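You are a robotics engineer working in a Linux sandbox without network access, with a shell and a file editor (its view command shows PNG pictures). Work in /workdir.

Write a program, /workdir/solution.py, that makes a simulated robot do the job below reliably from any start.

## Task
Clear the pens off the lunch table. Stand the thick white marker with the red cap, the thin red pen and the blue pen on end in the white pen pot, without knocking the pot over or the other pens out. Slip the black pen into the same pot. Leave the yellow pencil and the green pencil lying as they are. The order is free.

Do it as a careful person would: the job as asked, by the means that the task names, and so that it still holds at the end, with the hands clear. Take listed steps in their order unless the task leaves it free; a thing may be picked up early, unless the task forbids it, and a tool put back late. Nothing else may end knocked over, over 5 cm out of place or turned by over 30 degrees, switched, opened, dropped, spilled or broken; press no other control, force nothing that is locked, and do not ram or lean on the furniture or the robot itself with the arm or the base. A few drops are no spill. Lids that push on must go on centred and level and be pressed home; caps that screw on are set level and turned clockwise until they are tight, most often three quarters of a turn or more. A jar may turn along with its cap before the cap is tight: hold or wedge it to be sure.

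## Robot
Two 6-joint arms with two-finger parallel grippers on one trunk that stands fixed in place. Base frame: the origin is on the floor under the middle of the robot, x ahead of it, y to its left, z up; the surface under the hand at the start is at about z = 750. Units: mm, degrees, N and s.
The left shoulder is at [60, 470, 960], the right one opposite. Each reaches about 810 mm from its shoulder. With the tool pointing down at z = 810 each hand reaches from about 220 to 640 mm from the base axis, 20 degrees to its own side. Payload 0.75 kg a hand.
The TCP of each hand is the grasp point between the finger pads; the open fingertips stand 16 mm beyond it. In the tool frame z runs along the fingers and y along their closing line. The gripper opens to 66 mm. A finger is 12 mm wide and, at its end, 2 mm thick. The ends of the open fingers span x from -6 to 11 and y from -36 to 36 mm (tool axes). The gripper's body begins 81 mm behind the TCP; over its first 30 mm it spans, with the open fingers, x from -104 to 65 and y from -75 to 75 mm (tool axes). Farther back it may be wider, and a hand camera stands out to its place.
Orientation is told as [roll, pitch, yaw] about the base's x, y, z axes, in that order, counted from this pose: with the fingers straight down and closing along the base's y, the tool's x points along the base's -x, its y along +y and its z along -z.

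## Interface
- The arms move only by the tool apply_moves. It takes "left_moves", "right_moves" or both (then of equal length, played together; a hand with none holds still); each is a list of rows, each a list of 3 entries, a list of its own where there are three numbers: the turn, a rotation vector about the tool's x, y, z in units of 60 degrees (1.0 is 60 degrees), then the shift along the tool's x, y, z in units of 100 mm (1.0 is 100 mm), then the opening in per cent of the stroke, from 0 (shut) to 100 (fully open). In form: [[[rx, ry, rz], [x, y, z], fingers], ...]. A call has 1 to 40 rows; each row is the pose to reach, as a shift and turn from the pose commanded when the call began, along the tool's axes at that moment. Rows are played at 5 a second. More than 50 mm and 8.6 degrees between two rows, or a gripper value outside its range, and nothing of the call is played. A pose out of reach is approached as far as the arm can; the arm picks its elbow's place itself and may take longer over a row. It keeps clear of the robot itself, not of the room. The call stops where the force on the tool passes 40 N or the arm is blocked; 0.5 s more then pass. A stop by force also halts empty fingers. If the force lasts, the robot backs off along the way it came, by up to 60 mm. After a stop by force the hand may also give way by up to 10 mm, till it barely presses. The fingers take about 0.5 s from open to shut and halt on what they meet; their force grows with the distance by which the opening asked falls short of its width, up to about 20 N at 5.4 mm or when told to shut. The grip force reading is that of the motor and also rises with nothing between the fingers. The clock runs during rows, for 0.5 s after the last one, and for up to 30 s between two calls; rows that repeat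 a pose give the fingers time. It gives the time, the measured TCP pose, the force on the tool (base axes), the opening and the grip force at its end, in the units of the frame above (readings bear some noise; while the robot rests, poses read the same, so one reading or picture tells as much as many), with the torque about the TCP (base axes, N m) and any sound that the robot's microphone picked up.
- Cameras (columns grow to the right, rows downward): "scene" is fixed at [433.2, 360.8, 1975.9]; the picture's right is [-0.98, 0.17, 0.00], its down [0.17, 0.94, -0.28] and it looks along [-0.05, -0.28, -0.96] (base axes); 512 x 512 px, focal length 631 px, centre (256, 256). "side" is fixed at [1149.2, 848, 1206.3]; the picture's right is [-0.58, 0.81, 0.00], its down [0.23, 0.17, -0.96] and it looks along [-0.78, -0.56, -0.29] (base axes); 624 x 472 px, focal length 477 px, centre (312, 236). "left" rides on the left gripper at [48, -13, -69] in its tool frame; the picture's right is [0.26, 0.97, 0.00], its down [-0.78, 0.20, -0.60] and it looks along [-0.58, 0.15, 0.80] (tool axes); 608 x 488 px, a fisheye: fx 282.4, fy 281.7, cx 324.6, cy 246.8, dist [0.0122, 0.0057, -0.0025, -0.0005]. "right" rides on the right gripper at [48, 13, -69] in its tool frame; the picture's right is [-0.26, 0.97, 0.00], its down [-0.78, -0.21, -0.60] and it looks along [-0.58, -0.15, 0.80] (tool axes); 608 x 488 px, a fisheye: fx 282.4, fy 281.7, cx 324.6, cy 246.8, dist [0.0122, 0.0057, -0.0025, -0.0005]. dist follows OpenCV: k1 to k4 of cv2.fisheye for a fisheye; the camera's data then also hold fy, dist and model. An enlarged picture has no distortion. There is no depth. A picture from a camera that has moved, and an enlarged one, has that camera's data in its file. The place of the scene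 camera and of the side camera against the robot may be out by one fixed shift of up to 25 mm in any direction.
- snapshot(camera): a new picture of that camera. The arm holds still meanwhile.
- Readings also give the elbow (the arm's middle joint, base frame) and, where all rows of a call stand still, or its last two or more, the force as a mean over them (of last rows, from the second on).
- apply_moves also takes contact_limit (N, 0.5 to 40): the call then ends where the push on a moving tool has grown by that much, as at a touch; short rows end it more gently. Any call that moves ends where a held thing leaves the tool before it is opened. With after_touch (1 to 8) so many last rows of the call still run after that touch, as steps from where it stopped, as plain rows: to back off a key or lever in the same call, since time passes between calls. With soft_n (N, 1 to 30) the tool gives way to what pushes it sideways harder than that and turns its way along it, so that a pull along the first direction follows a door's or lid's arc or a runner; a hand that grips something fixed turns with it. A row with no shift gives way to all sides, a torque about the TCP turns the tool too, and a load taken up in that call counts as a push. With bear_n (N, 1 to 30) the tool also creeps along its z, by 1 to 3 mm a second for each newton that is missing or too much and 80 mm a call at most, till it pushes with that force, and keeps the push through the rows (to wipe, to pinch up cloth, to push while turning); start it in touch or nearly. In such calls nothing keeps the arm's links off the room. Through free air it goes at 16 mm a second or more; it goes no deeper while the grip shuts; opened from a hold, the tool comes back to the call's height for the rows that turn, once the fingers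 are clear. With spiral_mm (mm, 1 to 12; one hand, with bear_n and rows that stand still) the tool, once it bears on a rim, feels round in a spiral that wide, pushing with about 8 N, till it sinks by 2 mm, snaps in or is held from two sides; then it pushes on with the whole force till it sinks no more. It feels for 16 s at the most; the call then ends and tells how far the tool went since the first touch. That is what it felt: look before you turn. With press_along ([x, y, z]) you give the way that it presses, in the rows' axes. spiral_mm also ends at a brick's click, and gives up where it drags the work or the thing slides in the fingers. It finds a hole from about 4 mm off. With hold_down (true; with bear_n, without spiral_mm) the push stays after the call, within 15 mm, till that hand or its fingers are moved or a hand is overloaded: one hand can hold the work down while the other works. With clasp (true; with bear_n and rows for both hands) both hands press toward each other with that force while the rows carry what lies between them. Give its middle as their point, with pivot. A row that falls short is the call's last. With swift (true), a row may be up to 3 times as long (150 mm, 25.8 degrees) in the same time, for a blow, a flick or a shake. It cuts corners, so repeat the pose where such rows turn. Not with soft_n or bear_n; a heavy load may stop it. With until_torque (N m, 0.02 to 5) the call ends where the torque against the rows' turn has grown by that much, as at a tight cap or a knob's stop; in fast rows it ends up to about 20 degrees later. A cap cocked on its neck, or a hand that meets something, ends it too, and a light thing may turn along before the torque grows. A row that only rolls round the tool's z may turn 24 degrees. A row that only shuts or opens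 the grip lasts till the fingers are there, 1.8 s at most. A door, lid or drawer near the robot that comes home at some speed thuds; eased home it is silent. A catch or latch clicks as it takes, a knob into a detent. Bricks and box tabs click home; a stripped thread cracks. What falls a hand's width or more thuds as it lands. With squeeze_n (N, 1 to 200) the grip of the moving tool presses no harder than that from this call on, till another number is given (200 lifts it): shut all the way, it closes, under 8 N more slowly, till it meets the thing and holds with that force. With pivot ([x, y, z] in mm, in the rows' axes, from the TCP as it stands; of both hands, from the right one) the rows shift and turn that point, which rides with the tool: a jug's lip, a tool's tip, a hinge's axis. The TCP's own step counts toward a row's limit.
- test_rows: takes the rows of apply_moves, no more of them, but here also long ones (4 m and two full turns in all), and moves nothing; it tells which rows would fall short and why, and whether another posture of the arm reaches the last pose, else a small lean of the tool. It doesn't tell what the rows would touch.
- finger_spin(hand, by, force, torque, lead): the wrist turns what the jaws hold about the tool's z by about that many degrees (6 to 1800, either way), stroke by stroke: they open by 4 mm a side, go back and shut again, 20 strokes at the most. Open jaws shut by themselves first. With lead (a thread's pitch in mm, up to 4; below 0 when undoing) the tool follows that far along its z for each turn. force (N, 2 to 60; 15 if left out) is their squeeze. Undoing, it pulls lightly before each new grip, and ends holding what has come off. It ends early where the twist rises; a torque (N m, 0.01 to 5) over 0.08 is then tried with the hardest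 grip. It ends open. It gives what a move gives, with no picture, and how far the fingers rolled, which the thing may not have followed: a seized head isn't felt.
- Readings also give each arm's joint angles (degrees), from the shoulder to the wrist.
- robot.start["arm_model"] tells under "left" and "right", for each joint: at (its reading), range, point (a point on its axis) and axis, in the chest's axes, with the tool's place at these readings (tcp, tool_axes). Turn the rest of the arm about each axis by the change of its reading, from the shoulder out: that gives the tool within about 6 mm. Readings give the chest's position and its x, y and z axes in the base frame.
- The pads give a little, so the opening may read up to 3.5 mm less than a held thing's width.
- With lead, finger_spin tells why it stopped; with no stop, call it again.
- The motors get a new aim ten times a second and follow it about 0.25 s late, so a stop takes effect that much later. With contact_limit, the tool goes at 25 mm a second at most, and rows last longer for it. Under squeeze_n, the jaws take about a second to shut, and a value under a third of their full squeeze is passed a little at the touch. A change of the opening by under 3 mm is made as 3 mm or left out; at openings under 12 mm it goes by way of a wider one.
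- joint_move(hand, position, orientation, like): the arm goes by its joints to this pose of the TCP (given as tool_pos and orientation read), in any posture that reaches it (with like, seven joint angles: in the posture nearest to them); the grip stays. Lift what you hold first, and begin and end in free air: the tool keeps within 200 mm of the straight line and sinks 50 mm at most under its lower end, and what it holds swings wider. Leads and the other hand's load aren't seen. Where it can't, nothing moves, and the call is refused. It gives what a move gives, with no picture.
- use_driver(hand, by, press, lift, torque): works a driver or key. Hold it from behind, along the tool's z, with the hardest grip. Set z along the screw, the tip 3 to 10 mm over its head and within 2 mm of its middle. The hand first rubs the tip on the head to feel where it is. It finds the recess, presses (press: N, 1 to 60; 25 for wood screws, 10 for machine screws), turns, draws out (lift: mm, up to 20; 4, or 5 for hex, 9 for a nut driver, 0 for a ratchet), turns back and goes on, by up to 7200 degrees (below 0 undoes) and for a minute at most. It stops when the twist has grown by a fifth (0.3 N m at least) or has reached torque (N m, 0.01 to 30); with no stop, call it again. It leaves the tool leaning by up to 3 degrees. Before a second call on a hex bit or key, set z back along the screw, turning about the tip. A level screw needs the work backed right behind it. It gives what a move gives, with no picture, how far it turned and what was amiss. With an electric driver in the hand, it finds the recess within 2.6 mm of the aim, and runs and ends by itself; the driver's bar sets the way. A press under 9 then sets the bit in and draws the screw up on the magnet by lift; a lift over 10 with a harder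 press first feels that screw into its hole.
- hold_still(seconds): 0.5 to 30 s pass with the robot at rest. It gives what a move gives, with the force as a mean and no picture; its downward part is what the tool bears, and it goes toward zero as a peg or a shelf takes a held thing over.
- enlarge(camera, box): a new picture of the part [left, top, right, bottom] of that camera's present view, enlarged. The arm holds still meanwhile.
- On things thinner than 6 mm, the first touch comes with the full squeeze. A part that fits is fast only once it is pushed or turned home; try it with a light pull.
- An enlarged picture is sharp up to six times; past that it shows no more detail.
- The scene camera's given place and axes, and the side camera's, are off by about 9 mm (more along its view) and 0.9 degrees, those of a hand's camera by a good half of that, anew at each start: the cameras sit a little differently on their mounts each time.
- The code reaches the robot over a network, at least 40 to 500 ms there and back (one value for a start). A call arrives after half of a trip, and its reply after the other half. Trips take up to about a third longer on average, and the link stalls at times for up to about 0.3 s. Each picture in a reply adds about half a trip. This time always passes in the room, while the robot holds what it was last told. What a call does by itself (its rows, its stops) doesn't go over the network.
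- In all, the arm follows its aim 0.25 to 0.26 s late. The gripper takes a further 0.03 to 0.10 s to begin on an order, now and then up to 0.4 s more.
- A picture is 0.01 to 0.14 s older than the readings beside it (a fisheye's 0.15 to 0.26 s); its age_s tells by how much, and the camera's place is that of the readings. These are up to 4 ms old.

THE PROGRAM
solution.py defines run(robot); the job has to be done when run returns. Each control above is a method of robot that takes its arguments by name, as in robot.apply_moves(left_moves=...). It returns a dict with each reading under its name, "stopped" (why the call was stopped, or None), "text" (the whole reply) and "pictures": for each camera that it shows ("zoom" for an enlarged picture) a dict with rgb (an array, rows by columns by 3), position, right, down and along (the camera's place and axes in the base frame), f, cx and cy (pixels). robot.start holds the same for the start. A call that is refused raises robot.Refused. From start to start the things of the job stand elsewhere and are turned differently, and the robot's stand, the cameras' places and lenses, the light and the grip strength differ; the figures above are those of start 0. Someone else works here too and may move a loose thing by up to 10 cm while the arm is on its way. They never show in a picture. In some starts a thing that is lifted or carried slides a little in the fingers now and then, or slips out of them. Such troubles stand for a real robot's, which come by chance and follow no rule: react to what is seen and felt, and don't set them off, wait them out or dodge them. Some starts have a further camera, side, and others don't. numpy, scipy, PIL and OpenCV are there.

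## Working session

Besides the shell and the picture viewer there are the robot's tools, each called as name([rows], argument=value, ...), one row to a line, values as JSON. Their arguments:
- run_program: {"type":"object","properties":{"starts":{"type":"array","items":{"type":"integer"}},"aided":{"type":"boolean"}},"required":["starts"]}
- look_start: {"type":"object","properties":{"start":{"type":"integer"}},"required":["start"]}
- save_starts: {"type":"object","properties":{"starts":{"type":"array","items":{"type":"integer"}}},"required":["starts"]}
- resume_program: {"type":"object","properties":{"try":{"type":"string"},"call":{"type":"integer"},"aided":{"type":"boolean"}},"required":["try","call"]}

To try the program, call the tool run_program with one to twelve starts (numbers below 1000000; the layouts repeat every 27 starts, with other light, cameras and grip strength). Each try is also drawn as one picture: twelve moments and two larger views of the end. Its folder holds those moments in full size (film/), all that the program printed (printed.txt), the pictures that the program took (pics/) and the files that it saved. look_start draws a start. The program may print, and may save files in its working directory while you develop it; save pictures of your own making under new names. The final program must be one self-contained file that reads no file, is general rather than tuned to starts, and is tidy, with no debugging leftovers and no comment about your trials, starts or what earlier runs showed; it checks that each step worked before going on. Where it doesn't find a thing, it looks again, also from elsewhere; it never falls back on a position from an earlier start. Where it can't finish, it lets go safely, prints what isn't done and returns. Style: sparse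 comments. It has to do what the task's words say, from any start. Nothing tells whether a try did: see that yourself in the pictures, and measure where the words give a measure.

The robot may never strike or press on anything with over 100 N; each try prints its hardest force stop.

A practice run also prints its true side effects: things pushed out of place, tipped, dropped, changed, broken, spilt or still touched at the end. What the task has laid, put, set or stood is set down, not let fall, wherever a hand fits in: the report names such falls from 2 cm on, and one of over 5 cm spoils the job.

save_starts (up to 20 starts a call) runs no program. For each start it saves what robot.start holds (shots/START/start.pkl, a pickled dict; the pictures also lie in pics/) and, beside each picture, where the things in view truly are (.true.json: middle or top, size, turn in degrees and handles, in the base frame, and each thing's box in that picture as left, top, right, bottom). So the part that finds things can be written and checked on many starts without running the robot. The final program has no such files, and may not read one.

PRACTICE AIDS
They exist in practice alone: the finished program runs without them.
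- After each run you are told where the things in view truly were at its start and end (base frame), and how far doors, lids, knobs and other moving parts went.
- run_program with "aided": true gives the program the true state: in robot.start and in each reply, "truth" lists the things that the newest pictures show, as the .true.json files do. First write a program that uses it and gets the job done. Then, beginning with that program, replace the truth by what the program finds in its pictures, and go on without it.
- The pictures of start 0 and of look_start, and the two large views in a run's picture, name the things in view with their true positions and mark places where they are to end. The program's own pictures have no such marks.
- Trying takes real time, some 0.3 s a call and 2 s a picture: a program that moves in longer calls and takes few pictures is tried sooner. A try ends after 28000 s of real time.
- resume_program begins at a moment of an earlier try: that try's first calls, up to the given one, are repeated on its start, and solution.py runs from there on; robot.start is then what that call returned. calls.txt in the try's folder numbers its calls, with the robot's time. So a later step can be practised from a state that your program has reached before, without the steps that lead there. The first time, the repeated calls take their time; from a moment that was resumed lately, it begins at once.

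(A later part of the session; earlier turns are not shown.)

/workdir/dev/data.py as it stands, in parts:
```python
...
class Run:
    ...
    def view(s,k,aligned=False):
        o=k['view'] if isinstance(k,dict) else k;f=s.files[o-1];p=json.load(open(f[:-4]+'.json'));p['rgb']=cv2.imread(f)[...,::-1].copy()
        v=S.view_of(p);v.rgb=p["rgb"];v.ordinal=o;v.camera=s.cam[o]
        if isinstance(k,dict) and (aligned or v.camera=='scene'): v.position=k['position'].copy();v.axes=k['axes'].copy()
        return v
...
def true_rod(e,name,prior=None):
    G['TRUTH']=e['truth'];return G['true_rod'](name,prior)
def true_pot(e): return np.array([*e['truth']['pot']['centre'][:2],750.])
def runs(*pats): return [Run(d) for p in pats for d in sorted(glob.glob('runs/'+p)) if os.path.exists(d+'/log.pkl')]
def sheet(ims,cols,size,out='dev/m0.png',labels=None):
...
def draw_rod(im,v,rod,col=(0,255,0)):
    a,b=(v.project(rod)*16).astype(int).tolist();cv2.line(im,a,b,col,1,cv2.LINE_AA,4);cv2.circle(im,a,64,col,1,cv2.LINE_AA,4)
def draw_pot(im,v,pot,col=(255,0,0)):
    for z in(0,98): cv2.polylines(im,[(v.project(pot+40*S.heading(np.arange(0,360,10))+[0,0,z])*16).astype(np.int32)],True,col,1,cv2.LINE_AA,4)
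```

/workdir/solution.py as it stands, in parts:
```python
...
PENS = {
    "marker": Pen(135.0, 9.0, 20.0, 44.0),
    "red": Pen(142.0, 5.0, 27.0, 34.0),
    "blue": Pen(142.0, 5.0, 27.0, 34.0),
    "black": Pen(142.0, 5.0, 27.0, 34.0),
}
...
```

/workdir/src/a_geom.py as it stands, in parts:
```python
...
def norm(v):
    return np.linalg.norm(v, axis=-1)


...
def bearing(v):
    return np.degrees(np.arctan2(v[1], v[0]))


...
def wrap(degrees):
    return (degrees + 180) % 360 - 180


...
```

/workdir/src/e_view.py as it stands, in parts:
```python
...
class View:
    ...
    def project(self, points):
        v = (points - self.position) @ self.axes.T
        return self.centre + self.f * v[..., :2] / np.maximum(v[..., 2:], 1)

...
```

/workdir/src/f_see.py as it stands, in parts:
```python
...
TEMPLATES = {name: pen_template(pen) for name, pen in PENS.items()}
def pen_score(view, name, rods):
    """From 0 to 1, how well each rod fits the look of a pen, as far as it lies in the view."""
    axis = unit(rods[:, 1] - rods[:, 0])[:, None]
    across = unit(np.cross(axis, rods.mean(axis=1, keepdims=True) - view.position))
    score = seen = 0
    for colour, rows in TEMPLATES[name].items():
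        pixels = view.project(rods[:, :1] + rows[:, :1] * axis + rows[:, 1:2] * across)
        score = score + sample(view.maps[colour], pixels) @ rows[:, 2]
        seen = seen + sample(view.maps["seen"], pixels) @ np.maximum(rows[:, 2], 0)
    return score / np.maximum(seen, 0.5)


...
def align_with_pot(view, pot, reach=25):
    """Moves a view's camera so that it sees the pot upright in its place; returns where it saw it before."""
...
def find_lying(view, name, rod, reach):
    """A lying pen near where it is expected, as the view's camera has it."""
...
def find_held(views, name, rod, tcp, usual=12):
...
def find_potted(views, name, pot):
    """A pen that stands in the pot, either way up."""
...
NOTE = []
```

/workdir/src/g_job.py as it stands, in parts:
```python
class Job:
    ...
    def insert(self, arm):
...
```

```bash
cd /workdir && cat > dev/t_lying.py <<'E'
import sys;sys.path.insert(0,'dev');from data import *
ims=[];T=[]
for r in runs(*sys.argv[1:]):
    out=[]
    for e in r.of('find_lying'):
        k,name,rod,reach=e['arguments'];rod=np.array(rod);v=r.view(k);S.NOTE.clear();t=time.time();f=S.find_lying(v,name,rod,reach);T.append(time.time()-t)
        tr=true_rod(e,name)
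        if f is None: out.append(f'{name}/{reach} {S.NOTE[0]:.2f} NONE moved {np.linalg.norm((tr-rod).mean(0)):.0f}')
        else:
            ang=S.wrap(S.bearing(f[1]-f[0])-S.bearing(tr[1]-tr[0]))
            out.append(f"{name}/{reach} {S.NOTE[0]:.2f} {(f-tr).mean(0).round().astype(int).tolist()} a{ang:.0f} dz{f[1,2]-f[0,2]:.0f}")
        im=v.rgb.copy()
        if f is not None: draw_rod(im,v,f)
        ims.append((S.NOTE[0],im,f'{r.name[4:]} {v.ordinal} {S.NOTE[0]:.2f}'))
    print(r.name)
    for i in range(0,len(out),3): print('   ',' | '.join(out[i:i+3]))
ims.sort(key=lambda x:x[0]);print(len(ims),np.mean(T));pick=ims[:12]+ims[12::max(1,(len(ims)-12)//6)][:6]
sheet([i[1] for i in pick],6,310,labels=[i[2] for i in pick])
E
python dev/t_lying.py '00[89]*'
```

```text
008_start0
    marker/70 0.84 [6, 1, 0] a2 dz-1 | marker/25 0.89 [8, 4, 0] a2 dz-2 | marker/14 0.86 [5, 4, 2] a3 dz-1
    red/70 0.92 [6, 1, 1] a2 dz4 | red/25 0.87 [6, 3, 3] a2 dz-1 | red/14 0.83 [6, 4, 3] a3 dz-1
    blue/70 0.93 [2, 0, -2] a-3 dz-4 | blue/25 0.93 [2, 0, 0] a-2 dz-5 | blue/14 0.92 [7, 0, -1] a-2 dz-3
    black/70 0.93 [-2, 0, -3] a-2 dz8 | black/25 0.95 [1, 4, -5] a-2 dz6 | black/14 0.87 [-2, 0, -4] a-1 dz2
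    marker/70 0.84 [5, 2, 2] a2 dz-0 | marker/25 0.88 [8, 4, 0] a2 dz-1 | marker/14 0.85 [4, 4, 3] a3 dz0
009_start12
    red/70 0.94 [-5, 0, 14] a-8 dz1 | red/25 0.88 [2, -1, 10] a-8 dz4 | red/14 0.85 [7, 0, 9] a-8 dz8
    black/70 0.97 [-9, 2, 0] a-5 dz-1 | black/25 0.96 [-5, -3, 4] a-6 dz-3 | black/14 0.90 [-5, -2, 11] a-8 dz0
    marker/70 0.82 [-4, 10, 2] a-1 dz-3 | marker/25 0.82 [2, 9, 1] a0 dz-6 | marker/14 0.79 [2, 8, 2] a1 dz-6
    blue/70 0.94 [-1, 8, -2] a-7 dz-3 | blue/25 0.95 [1, 0, 0] a-8 dz-1 | blue/14 0.93 [1, -5, 4] a-7 dz-2
    red/70 0.93 [-4, 1, 15] a-7 dz2 | red/25 0.88 [1, -3, 13] a-7 dz6 | red/14 0.81 [9, 6, 5] a-7 dz2
    black/70 0.97 [-7, -1, 0] a-7 dz0 | black/25 0.95 [-4, -8, 10] a-7 dz-6 | black/14 0.90 [-5, -1, 7] a-9 dz-0
    marker/70 0.82 [-4, 10, 2] a-1 dz-2 | marker/25 0.81 [2, 9, 0] a0 dz-6 | marker/14 0.78 [1, 8, 4] a1 dz-9
    black/70 0.93 [-6, 7, 0] a-7 dz-1 | black/25 0.90 [3, -1, -3] a-7 dz-1 | black/14 0.84 [-2, -4, -3] a-7 dz-6
009_start2
    red/70 0.95 [-7, 0, 2] a3 dz5 | red/25 0.98 [-1, 6, 3] a3 dz5 | red/14 0.95 [2, 8, 4] a4 dz5
    marker/70 0.83 [-6, -4, 3] a4 dz2 | marker/25 0.82 [-2, 5, 2] a6 dz1 | marker/14 0.78 [-2, 10, 3] a6 dz1
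    blue/70 0.92 [4, 3, 1] a4 dz-2 | blue/25 0.93 [4, 5, 3] a3 dz4 | blue/14 0.92 [6, 5, 4] a4 dz6
    blue/70 0.89 [-14, 10, -5] a4 dz-8 | blue/25 0.89 [-2, 10, -8] a5 dz-6 | blue/14 0.88 [4, 10, -7] a6 dz-4
    black/70 0.84 [-4, 1, 8] a4 dz1 | black/25 0.93 [-1, 6, 0] a4 dz-1 | black/14 0.93 [-2, 8, 2] a4 dz-3
    black/70 0.82 [-3, 1, 6] a3 dz-1 | black/25 0.89 [-4, 4, 5] a3 dz-3 | black/14 0.93 [-5, 5, 4] a4 dz-7
    black/70 0.87 [1, 0, 5] a2 dz-2 | black/25 0.94 [3, 3, 3] a2 dz-7 | black/14 0.93 [7, 4, 2] a3 dz-10
    black/70 0.87 [-1, 0, 7] a2 dz-2 | black/25 0.95 [3, 3, 3] a2 dz-8 | black/14 0.93 [-3, 4, 8] a3 dz-5
    black/70 0.94 [-12, 11, -4] a4 dz-4 | black/25 0.91 [-2, 13, -5] a5 dz-4 | black/14 0.86 [8, 11, -8] a6 dz-4
009_start20
    marker/70 0.85 [-4, -5, 4] a2 dz-0 | marker/25 0.83 [-8, -3, 0] a0 dz2 | red/70 1.00 [-1, -9, -1] a2 dz1
    red/25 0.99 [2, -3, 0] a0 dz1 | red/14 0.98 [3, -2, 0] a1 dz1 | black/70 0.95 [-6, -8, 5] a2 dz-0
    black/25 0.94 [-2, -8, 3] a3 dz2 | black/14 0.85 [1, -4, -1] a3 dz-1 | red/70 0.98 [-2, -8, 4] a3 dz3
    red/25 0.96 [0, -5, 4] a3 dz3 | red/14 0.95 [1, -3, 4] a3 dz3 | blue/70 0.91 [-10, 3, 1] a-4 dz0
    blue/25 0.94 [-7, -3, 2] a-3 dz-4 | blue/14 0.93 [-3, -4, 1] a-3 dz-3 | blue/70 0.92 [-4, -8, 0] a2 dz-2
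    blue/25 0.93 [1, -7, -1] a3 dz-3 | blue/14 0.92 [3, -6, 1] a3 dz-1 | black/70 0.87 [0, -9, 2] a2 dz2
    black/25 0.90 [2, -5, 2] a3 dz5 | black/14 0.85 [3, -5, 1] a4 dz-2 | marker/70 0.86 [-3, -4, 4] a1 dz1
    marker/25 0.83 [-2, -2, 4] a2 dz2 | marker/14 0.79 [0, 0, 5] a2 dz1
009_start6
    red/70 0.95 [1, 3, 5] a2 dz0 | red/25 0.88 [4, -4, 3] a2 dz2 | red/14 0.76 [7, -8, 5] a3 dz2
    black/70 0.96 [1, -2, 2] a-1 dz-3 | black/25 0.95 [0, 5, -1] a-1 dz-0 | black/14 0.06 NONE moved 94
    marker/70 0.76 [2, 7, 14] a3 dz2 | marker/25 0.75 [-1, 7, 16] a2 dz1 | marker/14 0.72 [-5, 7, 18] a3 dz-0
    blue/70 0.91 [2, 3, -2] a-2 dz-3 | blue/25 0.88 [2, 9, -2] a-2 dz-0 | blue/14 0.82 [2, 9, 1] a-1 dz1
    red/70 0.95 [4, 0, 6] a3 dz1 | red/25 0.88 [6, -6, 3] a3 dz3 | red/14 0.81 [6, -4, 7] a4 dz3
    black/70 0.97 [-1, -2, 1] a-2 dz-2 | black/25 0.95 [-2, 1, 2] a-3 dz-3 | black/14 0.88 [-4, 2, -1] a-2 dz-1
107 0.13521919740694704
```

View /workdir/dev/m0.png

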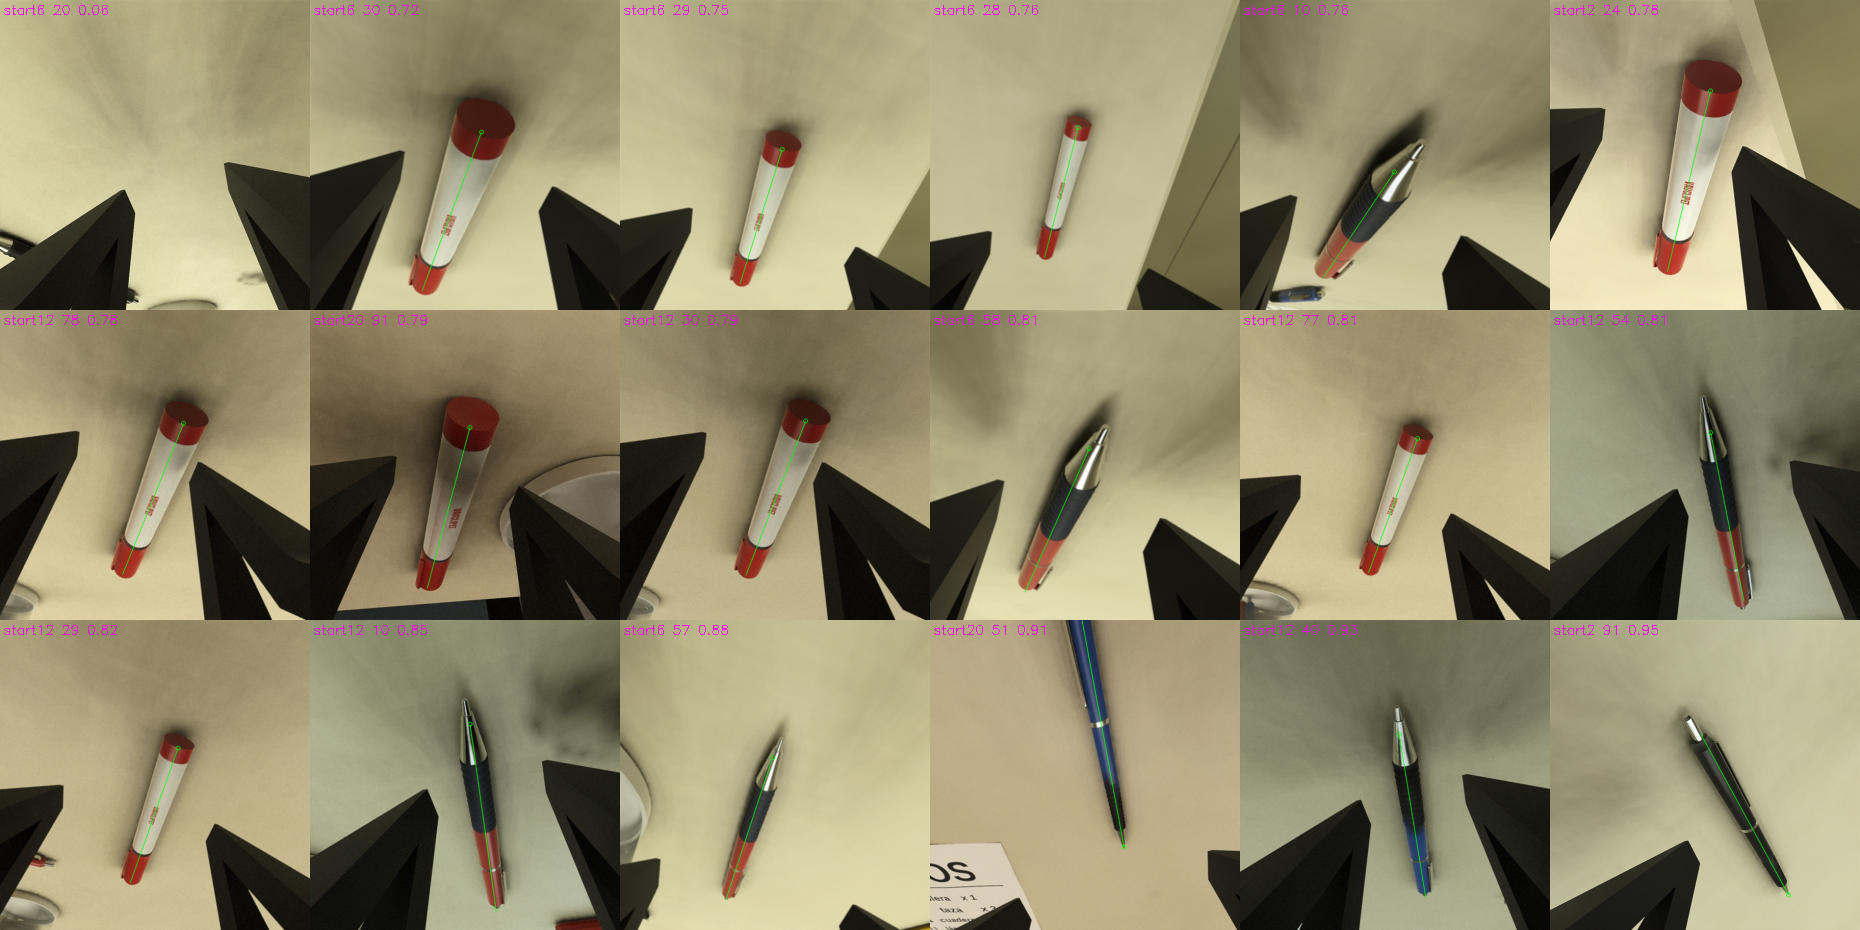

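```bash
cd /workdir && python - <<'E'
import sys;sys.path.insert(0,'dev');from sub import *
sub('src/f_see.py',
('''    score = seen = 0
    for colour, rows in TEMPLATES[name].items():
        pixels = view.project(rods[:, :1] + rows[:, :1] * axis + rows[:, 1:2] * across)
''','''    facing = np.cross(axis, across)
    score = seen = 0
    for colour, rows in TEMPLATES[name].items():
        bulge = np.sqrt(np.maximum(PENS[name].radius ** 2 - rows[:, 1:2] ** 2, 0))
        pixels = view.project(rods[:, :1] + rows[:, :1] * axis + rows[:, 1:2] * across + bulge * facing)
'''))
E
python dev/t_lying.py '009_start12' '009_start6'
cat > dev/t_held.py <<'E'
import sys;sys.path.insert(0,'dev');from data import *
ims=[];T=[]
for r in runs(*sys.argv[1:]):
    print(r.name);cache={}
    for e in r.log:
        if e['kind']=='align_with_pot':
            k,pot=e['arguments'][:2];v=r.view(k);pot=np.array(pot)
            if v.camera!='scene': ok=S.align_with_pot(v,pot,25)
            cache[k['view']]=v
        if e['kind']=='find_held':
            ks,name,rod,tcp=e['arguments'][:4];rod=np.array(rod);V=[cache[k['view']] for k in ks];S.NOTE.clear();t=time.time();f=S.find_held(V,name,rod,np.array(tcp));T.append(time.time()-t)
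            tr=true_rod(e,name,rod)+(pot-true_pot(e));lo=tr[:,2].argmin()
            s=f'  {name:6s} {len(V)}v {S.NOTE[0]:.2f} footz {tr[lo,2]:.0f} prior {(rod-tr)[lo].round()}'
            if f is not None: s+=f' err foot {(f-tr)[lo].round()} top {(f-tr)[1-lo].round()}'
            print(s)
            for v in V:
                im=v.rgb.copy();draw_pot(im,v,pot);draw_rod(im,v,tr,(0,0,255))
                if f is not None: draw_rod(im,v,f)
                ims.append((-np.linalg.norm((f-tr)[lo]) if f is not None else -99,im,f'{r.name[4:]} {v.ordinal} {name} {S.NOTE[0]:.2f}'))
ims.sort(key=lambda x:x[0]);print(len(ims),np.mean(T));pick=ims[:12]+ims[12::max(1,(len(ims)-12)//6)][:6]
sheet([i[1] for i in pick],6,310,labels=[i[2] for i in pick])
E
python dev/t_held.py '00[89]*'
```

```text
009_start12
    red/70 0.95 [-5, 2, 7] a-7 dz4 | red/25 0.92 [0, -4, 10] a-8 dz2 | red/14 0.89 [4, -4, 8] a-8 dz4
    black/70 0.98 [-9, -1, 6] a-6 dz-3 | black/25 0.96 [-5, -5, 4] a-6 dz-4 | black/14 0.91 [-5, -12, 10] a-7 dz-4
    marker/70 0.85 [-6, 11, -1] a0 dz-12 | marker/25 0.83 [-5, 11, 1] a0 dz-12 | marker/14 0.81 [0, 10, -2] a1 dz-9
    blue/70 0.94 [-7, 9, 1] a-7 dz-4 | blue/25 0.95 [-1, 1, -1] a-8 dz-3 | blue/14 0.94 [1, -5, 0] a-8 dz-1
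    red/70 0.94 [-4, 1, 10] a-7 dz4 | red/25 0.87 [4, 5, -1] a-7 dz-2 | red/14 0.85 [6, -3, 9] a-7 dz5
    black/70 0.98 [-7, -3, 5] a-6 dz-5 | black/25 0.96 [-4, -8, 7] a-7 dz-7 | black/14 0.90 [-4, -5, 7] a-10 dz1
    marker/70 0.85 [-6, 11, -1] a0 dz-12 | marker/25 0.84 [-4, 11, 0] a1 dz-11 | marker/14 0.81 [0, 10, -2] a1 dz-9
    black/70 0.93 [-7, 7, -3] a-7 dz-2 | black/25 0.88 [3, -1, -7] a-7 dz-1 | black/14 0.85 [0, -5, 0] a-6 dz-4
009_start6
    red/70 0.97 [1, 4, 3] a2 dz-1 | red/25 0.92 [3, 0, 2] a2 dz1 | red/14 0.79 [7, -4, 2] a3 dz-1
    black/70 0.97 [1, -3, -1] a-1 dz-5 | black/25 0.95 [0, 0, -1] a-1 dz-1 | black/14 0.07 NONE moved 94
    marker/70 0.80 [0, 8, 10] a2 dz-1 | marker/25 0.81 [-3, 8, 12] a3 dz-2 | marker/14 0.78 [-4, 9, 12] a3 dz-1
    blue/70 0.92 [1, -1, -2] a-2 dz-4 | blue/25 0.88 [2, 6, -4] a-2 dz-2 | blue/14 0.82 [2, 7, -2] a-2 dz0
    red/70 0.96 [4, 1, 2] a3 dz0 | red/25 0.93 [4, 2, 4] a3 dz1 | red/14 0.85 [5, 1, 5] a4 dz1
    black/70 0.97 [-1, -4, 1] a-3 dz-5 | black/25 0.95 [-1, -4, 2] a-2 dz-4 | black/14 0.88 [-4, 0, 0] a-2 dz-5
42 0.14454457873389834
008_start0
  red    3v 0.58 footz 911 prior [ 3.  9. 10.] err foot [ 1. 10.  1.] top [-4. -9. -2.]
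  red    3v 0.52 footz 862 prior [ 1. -1. -1.] err foot [-0.  9.  2.] top [ -1. -10.  -1.]
  red    3v 0.44 footz 769 prior [ 3.  1. -2.] err foot [ 2. 10. -1.] top [-1. -7. -3.]
  blue   3v 0.51 footz 914 prior [-6. -3.  5.] err foot [-5. -5.  3.] top [3. 7. 0.]
  blue   3v 0.39 footz 859 prior [2. 2. 1.] err foot [-5. -5.  6.] top [3. 6. 4.]
  blue   3v 0.17 footz 766 prior [0. 1. 0.] err foot [-1.  2.  5.] top [2. 3. 5.]
  black  3v 0.59 footz 918 prior [ -3. -11.   0.] err foot [ 2. -1.  3.] top [1. 2. 3.]
  black  3v 0.51 footz 856 prior [-2.  0. -1.] err foot [ 3. -2. -0.] top [ 0.  2. -1.]
  black  3v 0.37 footz 762 prior [-1.  1.  3.] err foot [ 3. -3. -0.] top [-3.  3. -1.]
  marker 3v 0.31 footz 911 prior [ 0. -4.  8.] err foot [-1. -5. -1.] top [6. 0. 0.]
  marker 3v 0.32 footz 859 prior [ 2. -2.  2.] err foot [ 1. -7.  0.] top [3. 3. 2.]
  marker 3v 0.20 footz 768 prior [ 3.  3. -1.] err foot [ 4. -1.  1.] top [2. 1. 1.]
009_start12
  blue   2v 0.42 footz 900 prior [-11.   2.   2.] err foot [-4. -1.  0.] top [ 5. -3.  0.]
  blue   1v 0.52 footz 859 prior [ 0. -0. -1.] err foot [-3. -3. -1.] top [ 3. -0. -1.]
  blue   1v 0.37 footz 766 prior [ 0. -4. -1.] err foot [  0. -15.  -3.] top [ 2. -1. -5.]
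  red    2v 0.71 footz 893 prior [-0. 13.  9.] err foot [-1. -6.  3.] top [-0.  5. -0.]
  red    1v 0.86 footz 848 prior [-0. -3.  0.] err foot [ 4. -9. -1.] top [ 1.  7. -5.]
  red    1v 0.59 footz 765 prior [ 3. -3. -0.] err foot [ 2. -6. -1.] top [ 0.  4. -4.]
  marker 2v 0.55 footz 901 prior [15. 12. -0.] err foot [ 4. -0.  0.] top [2. 2. 0.]
  marker 1v 0.64 footz 855 prior [ 4. -1.  1.] err foot [ 7. -3. -2.] top [-8.  1.  0.]
  marker 1v 0.36 footz 758 prior [ 1. -1.  4.] err foot [-2. -6.  1.] top [-5.  2.  2.]
  black  2v 0.77 footz 890 prior [-3. -4. 10.] err foot [ 0. -7.  1.] top [ 1.  8. -1.]
  black  1v 0.86 footz 857 prior [ 1. -1. -0.] err foot [ 8. -8. -4.] top [ 1.  8. -7.]
  black  1v 0.71 footz 774 prior [ 2. -2. -2.] err foot [23. -7. -5.] top [ 5.  4. -7.]
009_start2
  red    2v 0.42 footz 907 prior [ 5. 30. -5.] err foot [-6. 10. -2.] top [16. 19. -6.]
  red    1v 0.42 footz 854 prior [6. 1. 3.] err foot [ 2. 13. -7.] top [-1. -3. -8.]
  red    1v 0.33 footz 759 prior [1. 2. 3.] err foot [-1.  6.  0.] top [ 3. -3. -1.]
  marker 2v 0.60 footz 887 prior [ 3.  1. 15.] err foot [0. 3. 2.] top [ 1. -5.  0.]
  marker 1v 0.67 footz 855 prior [ 2. -0.  1.] err foot [0. 2. 1.] top [ 0. -3. -0.]
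  marker 1v 0.41 footz 763 prior [5. 1. 1.] err foot [-1.  3. -3.] top [-0. -1. -4.]
  blue   2v 0.48 footz 891 prior [ 2.  9. 11.] err foot [1. 9. 3.] top [ -0. -10.  -0.]
  blue   1v 0.57 footz 854 prior [ 1. -5.  1.] err foot [ 2. 21. -7.] top [ 1.  7. -9.]
  blue   1v 0.38 footz 761 prior [5. 5. 1.] err foot [-1. 14. -4.] top [ 2. -3. -6.]
  black  2v 0.67 footz 888 prior [ 1.  9. 15.] err foot [-1.  6.  4.] top [  1. -13.   1.]
  black  1v 0.88 footz 856 prior [1. 0. 1.] err foot [ 1. 17. -3.] top [ 2.  1. -6.]
  black  1v 0.51 footz 760 prior [5. 0. 2.] err foot [ 0. 12. -4.] top [ 2. -2. -6.]
009_start20
  red    2v 0.70 footz 901 prior [ 4. -6.  6.] err foot [1. 5. 2.] top [-0. -5. -2.]
  red    1v 0.68 footz 860 prior [ 0.  0. -0.] err foot [ 8.  8. -2.] top [ 2. -4. -6.]
  red    1v 0.70 footz 767 prior [ 2.  3. -0.] err foot [40. 11.  1.] top [-11.  -2. -14.]
  blue   2v 0.39 footz 898 prior [ 3. -6.  9.] err foot [ 2. -6.  2.] top [-0. -3.  2.]
  blue   1v 0.24 footz 859 prior [1. 0. 0.] err foot [-3. -0. -7.] top [-1. -0. -6.]
  blue   1v 0.20 footz 767 prior [ 2.  0. -2.] err foot [ 2. -2. -6.] top [ 1. -1. -6.]
  black  2v 0.74 footz 912 prior [ 5.  4. -5.] err foot [-5. -0.  3.] top [ 5. -2.  0.]
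  black  1v 0.87 footz 860 prior [-0.  1. -1.] err foot [-5.  2. -0.] top [ 5. -1. -3.]
  black  1v 0.68 footz 765 prior [-2.  2.  2.] err foot [-4.  4. -0.] top [ 8.  1. -4.]
  marker 2v 0.64 footz 903 prior [6. 1. 4.] err foot [-1.  0.  1.] top [-2. -4.  1.]
  marker 1v 0.65 footz 861 prior [ 1.  0. -1.] err foot [ 1. -0.  1.] top [-2. -2.  0.]
  marker 1v 0.33 footz 768 prior [ 2.  1. -2.] err foot [ 3. -1. -1.] top [ 4.  0. -0.]
009_start6
  marker 2v 0.67 footz 902 prior [ -4. -10.   4.] err foot [-5.  1.  3.] top [-2. -7.  2.]
  marker 1v 0.61 footz 860 prior [ 4. -2. -1.] err foot [-1.  1.  0.] top [ 1. -6. -1.]
  marker 1v 0.44 footz 764 prior [-5.  1.  0.] err foot [-6. -1.  0.] top [ 6. -3. -3.]
  blue   2v 0.63 footz 900 prior [-4.  5.  2.] err foot [ 1. -3.  1.] top [1. 5. 0.]
  blue   1v 0.56 footz 858 prior [-0.  1. -0.] err foot [ -0. -13.  -8.] top [  4. -13.  -9.]
  blue   1v 0.53 footz 764 prior [-1.  0. -0.] err foot [  4. -37. -24.] top [  2. -22. -26.]
  red    2v 0.69 footz 898 prior [-5. -6.  6.] err foot [-4.  5.  0.] top [ 2. -2. -1.]
  red    1v 0.77 footz 852 prior [ 0. -1. -1.] err foot [-5.  3.  2.] top [ 2. -4.  0.]
  red    1v 0.50 footz 764 prior [-0. -1.  0.] err foot [  7.  28. -10.] top [  1.   3. -12.]
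  black  2v 0.68 footz 903 prior [-6. -3. -0.] err foot [ 1. -4.  1.] top [ 2. -0.  0.]
  black  1v 0.43 footz 849 prior [-1. -1. -0.] err foot [9. 9. 7.] top [-0.  3.  7.]
  black  1v 0.76 footz 763 prior [-2.  1. -0.] err foot [ 41. -18.   4.] top [-11.   4. -11.]
100 0.33271060784657797
```

View /workdir/dev/m0.png

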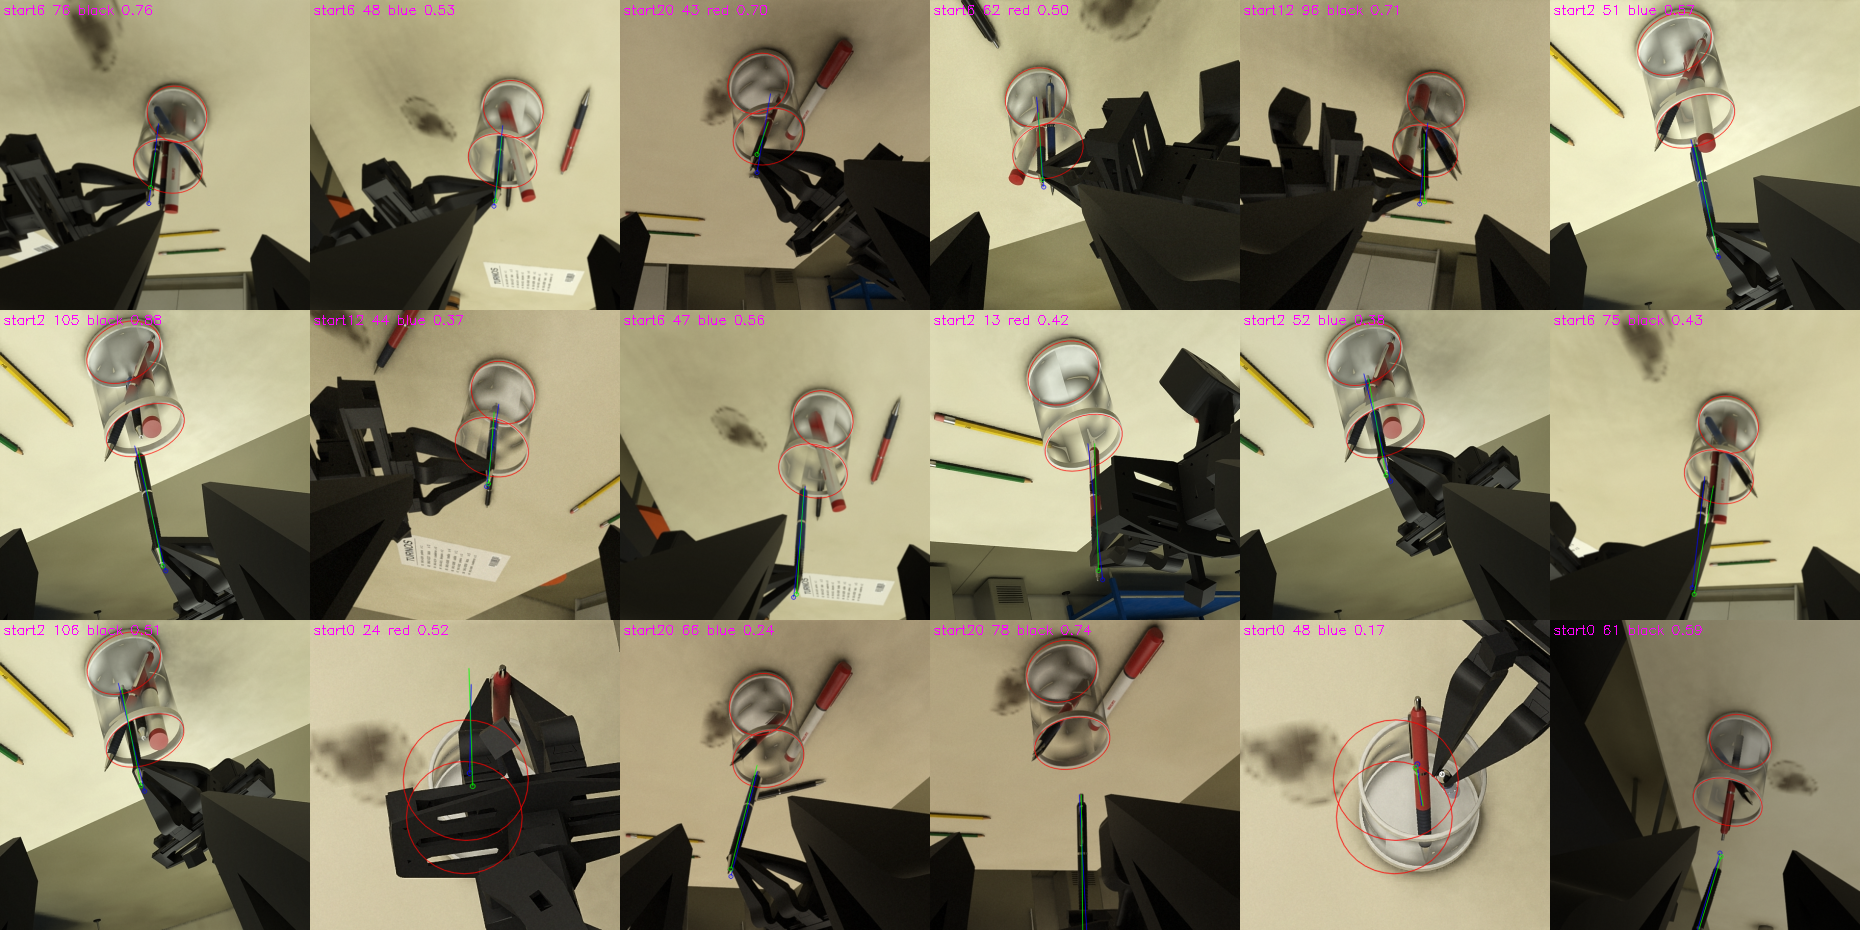

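```bash
cd /workdir && cat > dev/t_potted.py <<'E'
import sys;sys.path.insert(0,'dev');from data import *
ims={1:[],2:[]};T=[]
for r in runs(*sys.argv[1:]):
    print(r.name);cache={};done=set()
    for e in r.log:
        if e['kind']=='align_with_pot':
            k,pot=e['arguments'][:2];v=r.view(k);pot=np.array(pot);S.align_with_pot(v,pot,25);cache[k['view']]=v
        if e['kind']=='find_potted':
            ks=e['arguments'][0];key=tuple(k['view'] for k in ks)
            if key in done: continue
            done.add(key);V=[cache[k] for k in key];V=[v for v in V if v.camera!='scene'] or V;I=[v.rgb.copy() for v in V];s=f'  {len(V)}v';worst=0
            for name in S.TARGETS:
                t=e['truth'][name];inside=t['foot_top_z'][1]>790 and t['foot_top_z'][0]<800
                S.NOTE.clear();t0=time.time();f=S.find_potted(V,name,pot);T.append(time.time()-t0)
                if inside:
                    c=np.array(t['centre'])+pot-true_pot(e);err=np.linalg.norm(f.mean(0)-c) if f is not None else 99;worst=max(worst,err)
                    s+=f' | {name} {S.NOTE[0]:.2f} e{err:.0f}'
                else: s+=f' | ({name[:3]} {S.NOTE[0]:.2f})'
                if f is not None and inside:
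                    for im,v in zip(I,V): draw_rod(im,v,f,dict(marker=(255,255,0),red=(255,0,255),blue=(0,255,255),black=(0,255,0))[name])
            print(s)
            for im,v in zip(I,V):
                c=v.project(pot+[0,0,70]).astype(int);w=int(v.f*95/np.linalg.norm(pot-v.position));im=np.pad(im,((w,w),(w,w),(0,0)))[max(c[1],0):c[1]+2*w,max(c[0],0):c[0]+2*w]
                ims[len(V)].append((-worst,im,f'{r.name[4:]} {v.ordinal} e{worst:.0f}'))
for k in ims: ims[k].sort(key=lambda x:x[0])
print(np.mean(T));pick=ims[1][:6]+ims[2][:12]
sheet([i[1] for i in pick],6,310,labels=[i[2] for i in pick])
E
python dev/t_potted.py '00[89]*'
```

```text
008_start0
  2v | (mar 0.27) | red 0.48 e2 | (blu 0.20) | (bla 0.27)
  2v | (mar 0.33) | red 0.68 e2 | (blu 0.19) | (bla 0.27)
  2v | (mar 0.34) | red 0.62 e2 | blue 0.34 e1 | (bla 0.50)
  2v | (mar 0.34) | red 0.60 e2 | blue 0.33 e1 | (bla 0.49)
  2v | (mar 0.34) | red 0.60 e2 | blue 0.23 e11 | black 0.51 e3
  2v | (mar 0.26) | red 0.44 e3 | blue 0.37 e1 | black 0.58 e3
  2v | marker 0.41 e10 | red 0.28 e20 | blue 0.26 e1 | black 0.54 e3
009_start12
  1v | (mar 0.15) | (red 0.29) | blue 0.65 e2 | (bla 0.86)
  2v | (mar 0.06) | (red 0.24) | blue 0.29 e1 | (bla 0.43)
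  1v | (mar 0.57) | red 0.99 e2 | blue 0.72 e1 | (bla 0.92)
  1v | (mar 0.57) | red 0.99 e3 | blue 0.72 e1 | (bla 0.93)
  2v | (mar 0.21) | red 0.70 e2 | blue 0.45 e9 | (bla 0.38)
  1v | marker 0.52 e13 | red 0.91 e2 | blue 0.74 e10 | (bla 0.93)
  2v | marker 0.44 e2 | red 0.35 e13 | blue 0.30 e11 | (bla 0.47)
  1v | marker 0.54 e13 | red 0.79 e9 | blue 0.72 e11 | black 0.93 e18
009_start2
  1v | (mar 0.55) | red 0.95 e3 | (blu 0.31) | (bla 0.93)
  2v | (mar 0.17) | red 0.58 e2 | (blu 0.28) | (bla 0.36)
  1v | marker 0.60 e32 | red 0.83 e15 | (blu 0.31) | (bla 0.93)
  1v | marker 0.60 e31 | red 0.83 e15 | (blu 0.31) | (bla 0.93)
  2v | marker 0.39 e1 | red 0.53 e2 | (blu 0.29) | (bla 0.37)
  1v | marker 0.55 e24 | red 0.65 e37 | blue 0.85 e8 | (bla 0.90)
  1v | marker 0.55 e25 | red 0.65 e37 | blue 0.85 e8 | (bla 0.90)
  1v | marker 0.55 e24 | red 0.65 e37 | blue 0.85 e8 | (bla 0.89)
  1v | marker 0.55 e24 | red 0.65 e37 | blue 0.85 e8 | (bla 0.89)
  1v | marker 0.55 e25 | red 0.65 e37 | blue 0.85 e8 | (bla 0.90)
  2v | marker 0.37 e13 | red 0.41 e2 | blue 0.21 e16 | (bla 0.28)
  1v | marker 0.55 e24 | red 0.68 e40 | blue 0.85 e8 | black 0.87 e23
009_start20
  1v | (mar 0.57) | red 0.91 e1 | (blu 0.31) | (bla 0.87)
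  1v | (mar 0.57) | red 0.91 e1 | (blu 0.31) | (bla 0.89)
  2v | (mar 0.23) | red 0.42 e10 | (blu 0.20) | (bla 0.36)
  1v | (mar 0.58) | red 0.86 e2 | blue 0.61 e7 | (bla 0.88)
  2v | (mar 0.13) | red 0.33 e9 | blue 0.21 e6 | (bla 0.34)
  1v | (mar 0.56) | red 0.77 e3 | blue 0.60 e7 | black 0.89 e11
  2v | (mar 0.25) | red 0.42 e8 | blue 0.24 e23 | black 0.73 e2
  1v | marker 0.60 e10 | red 0.79 e3 | blue 0.53 e7 | black 0.90 e10
009_start6
  1v | marker 0.56 e21 | (red 0.57) | (blu 0.03) | (bla 0.11)
  2v | marker 0.41 e4 | (red 0.17) | (blu 0.07) | (bla 0.12)
  1v | marker 0.57 e21 | (red 0.57) | blue 0.65 e9 | (bla 0.90)
  2v | marker 0.36 e3 | (red 0.31) | blue 0.52 e3 | (bla 0.49)
  1v | marker 0.58 e11 | red 0.58 e7 | blue 0.67 e8 | (bla 0.90)
  2v | marker 0.34 e4 | red 0.37 e9 | blue 0.30 e3 | (bla 0.43)
  1v | marker 0.58 e11 | red 0.67 e8 | blue 0.62 e10 | black 0.89 e26
0.32361139144216267
```

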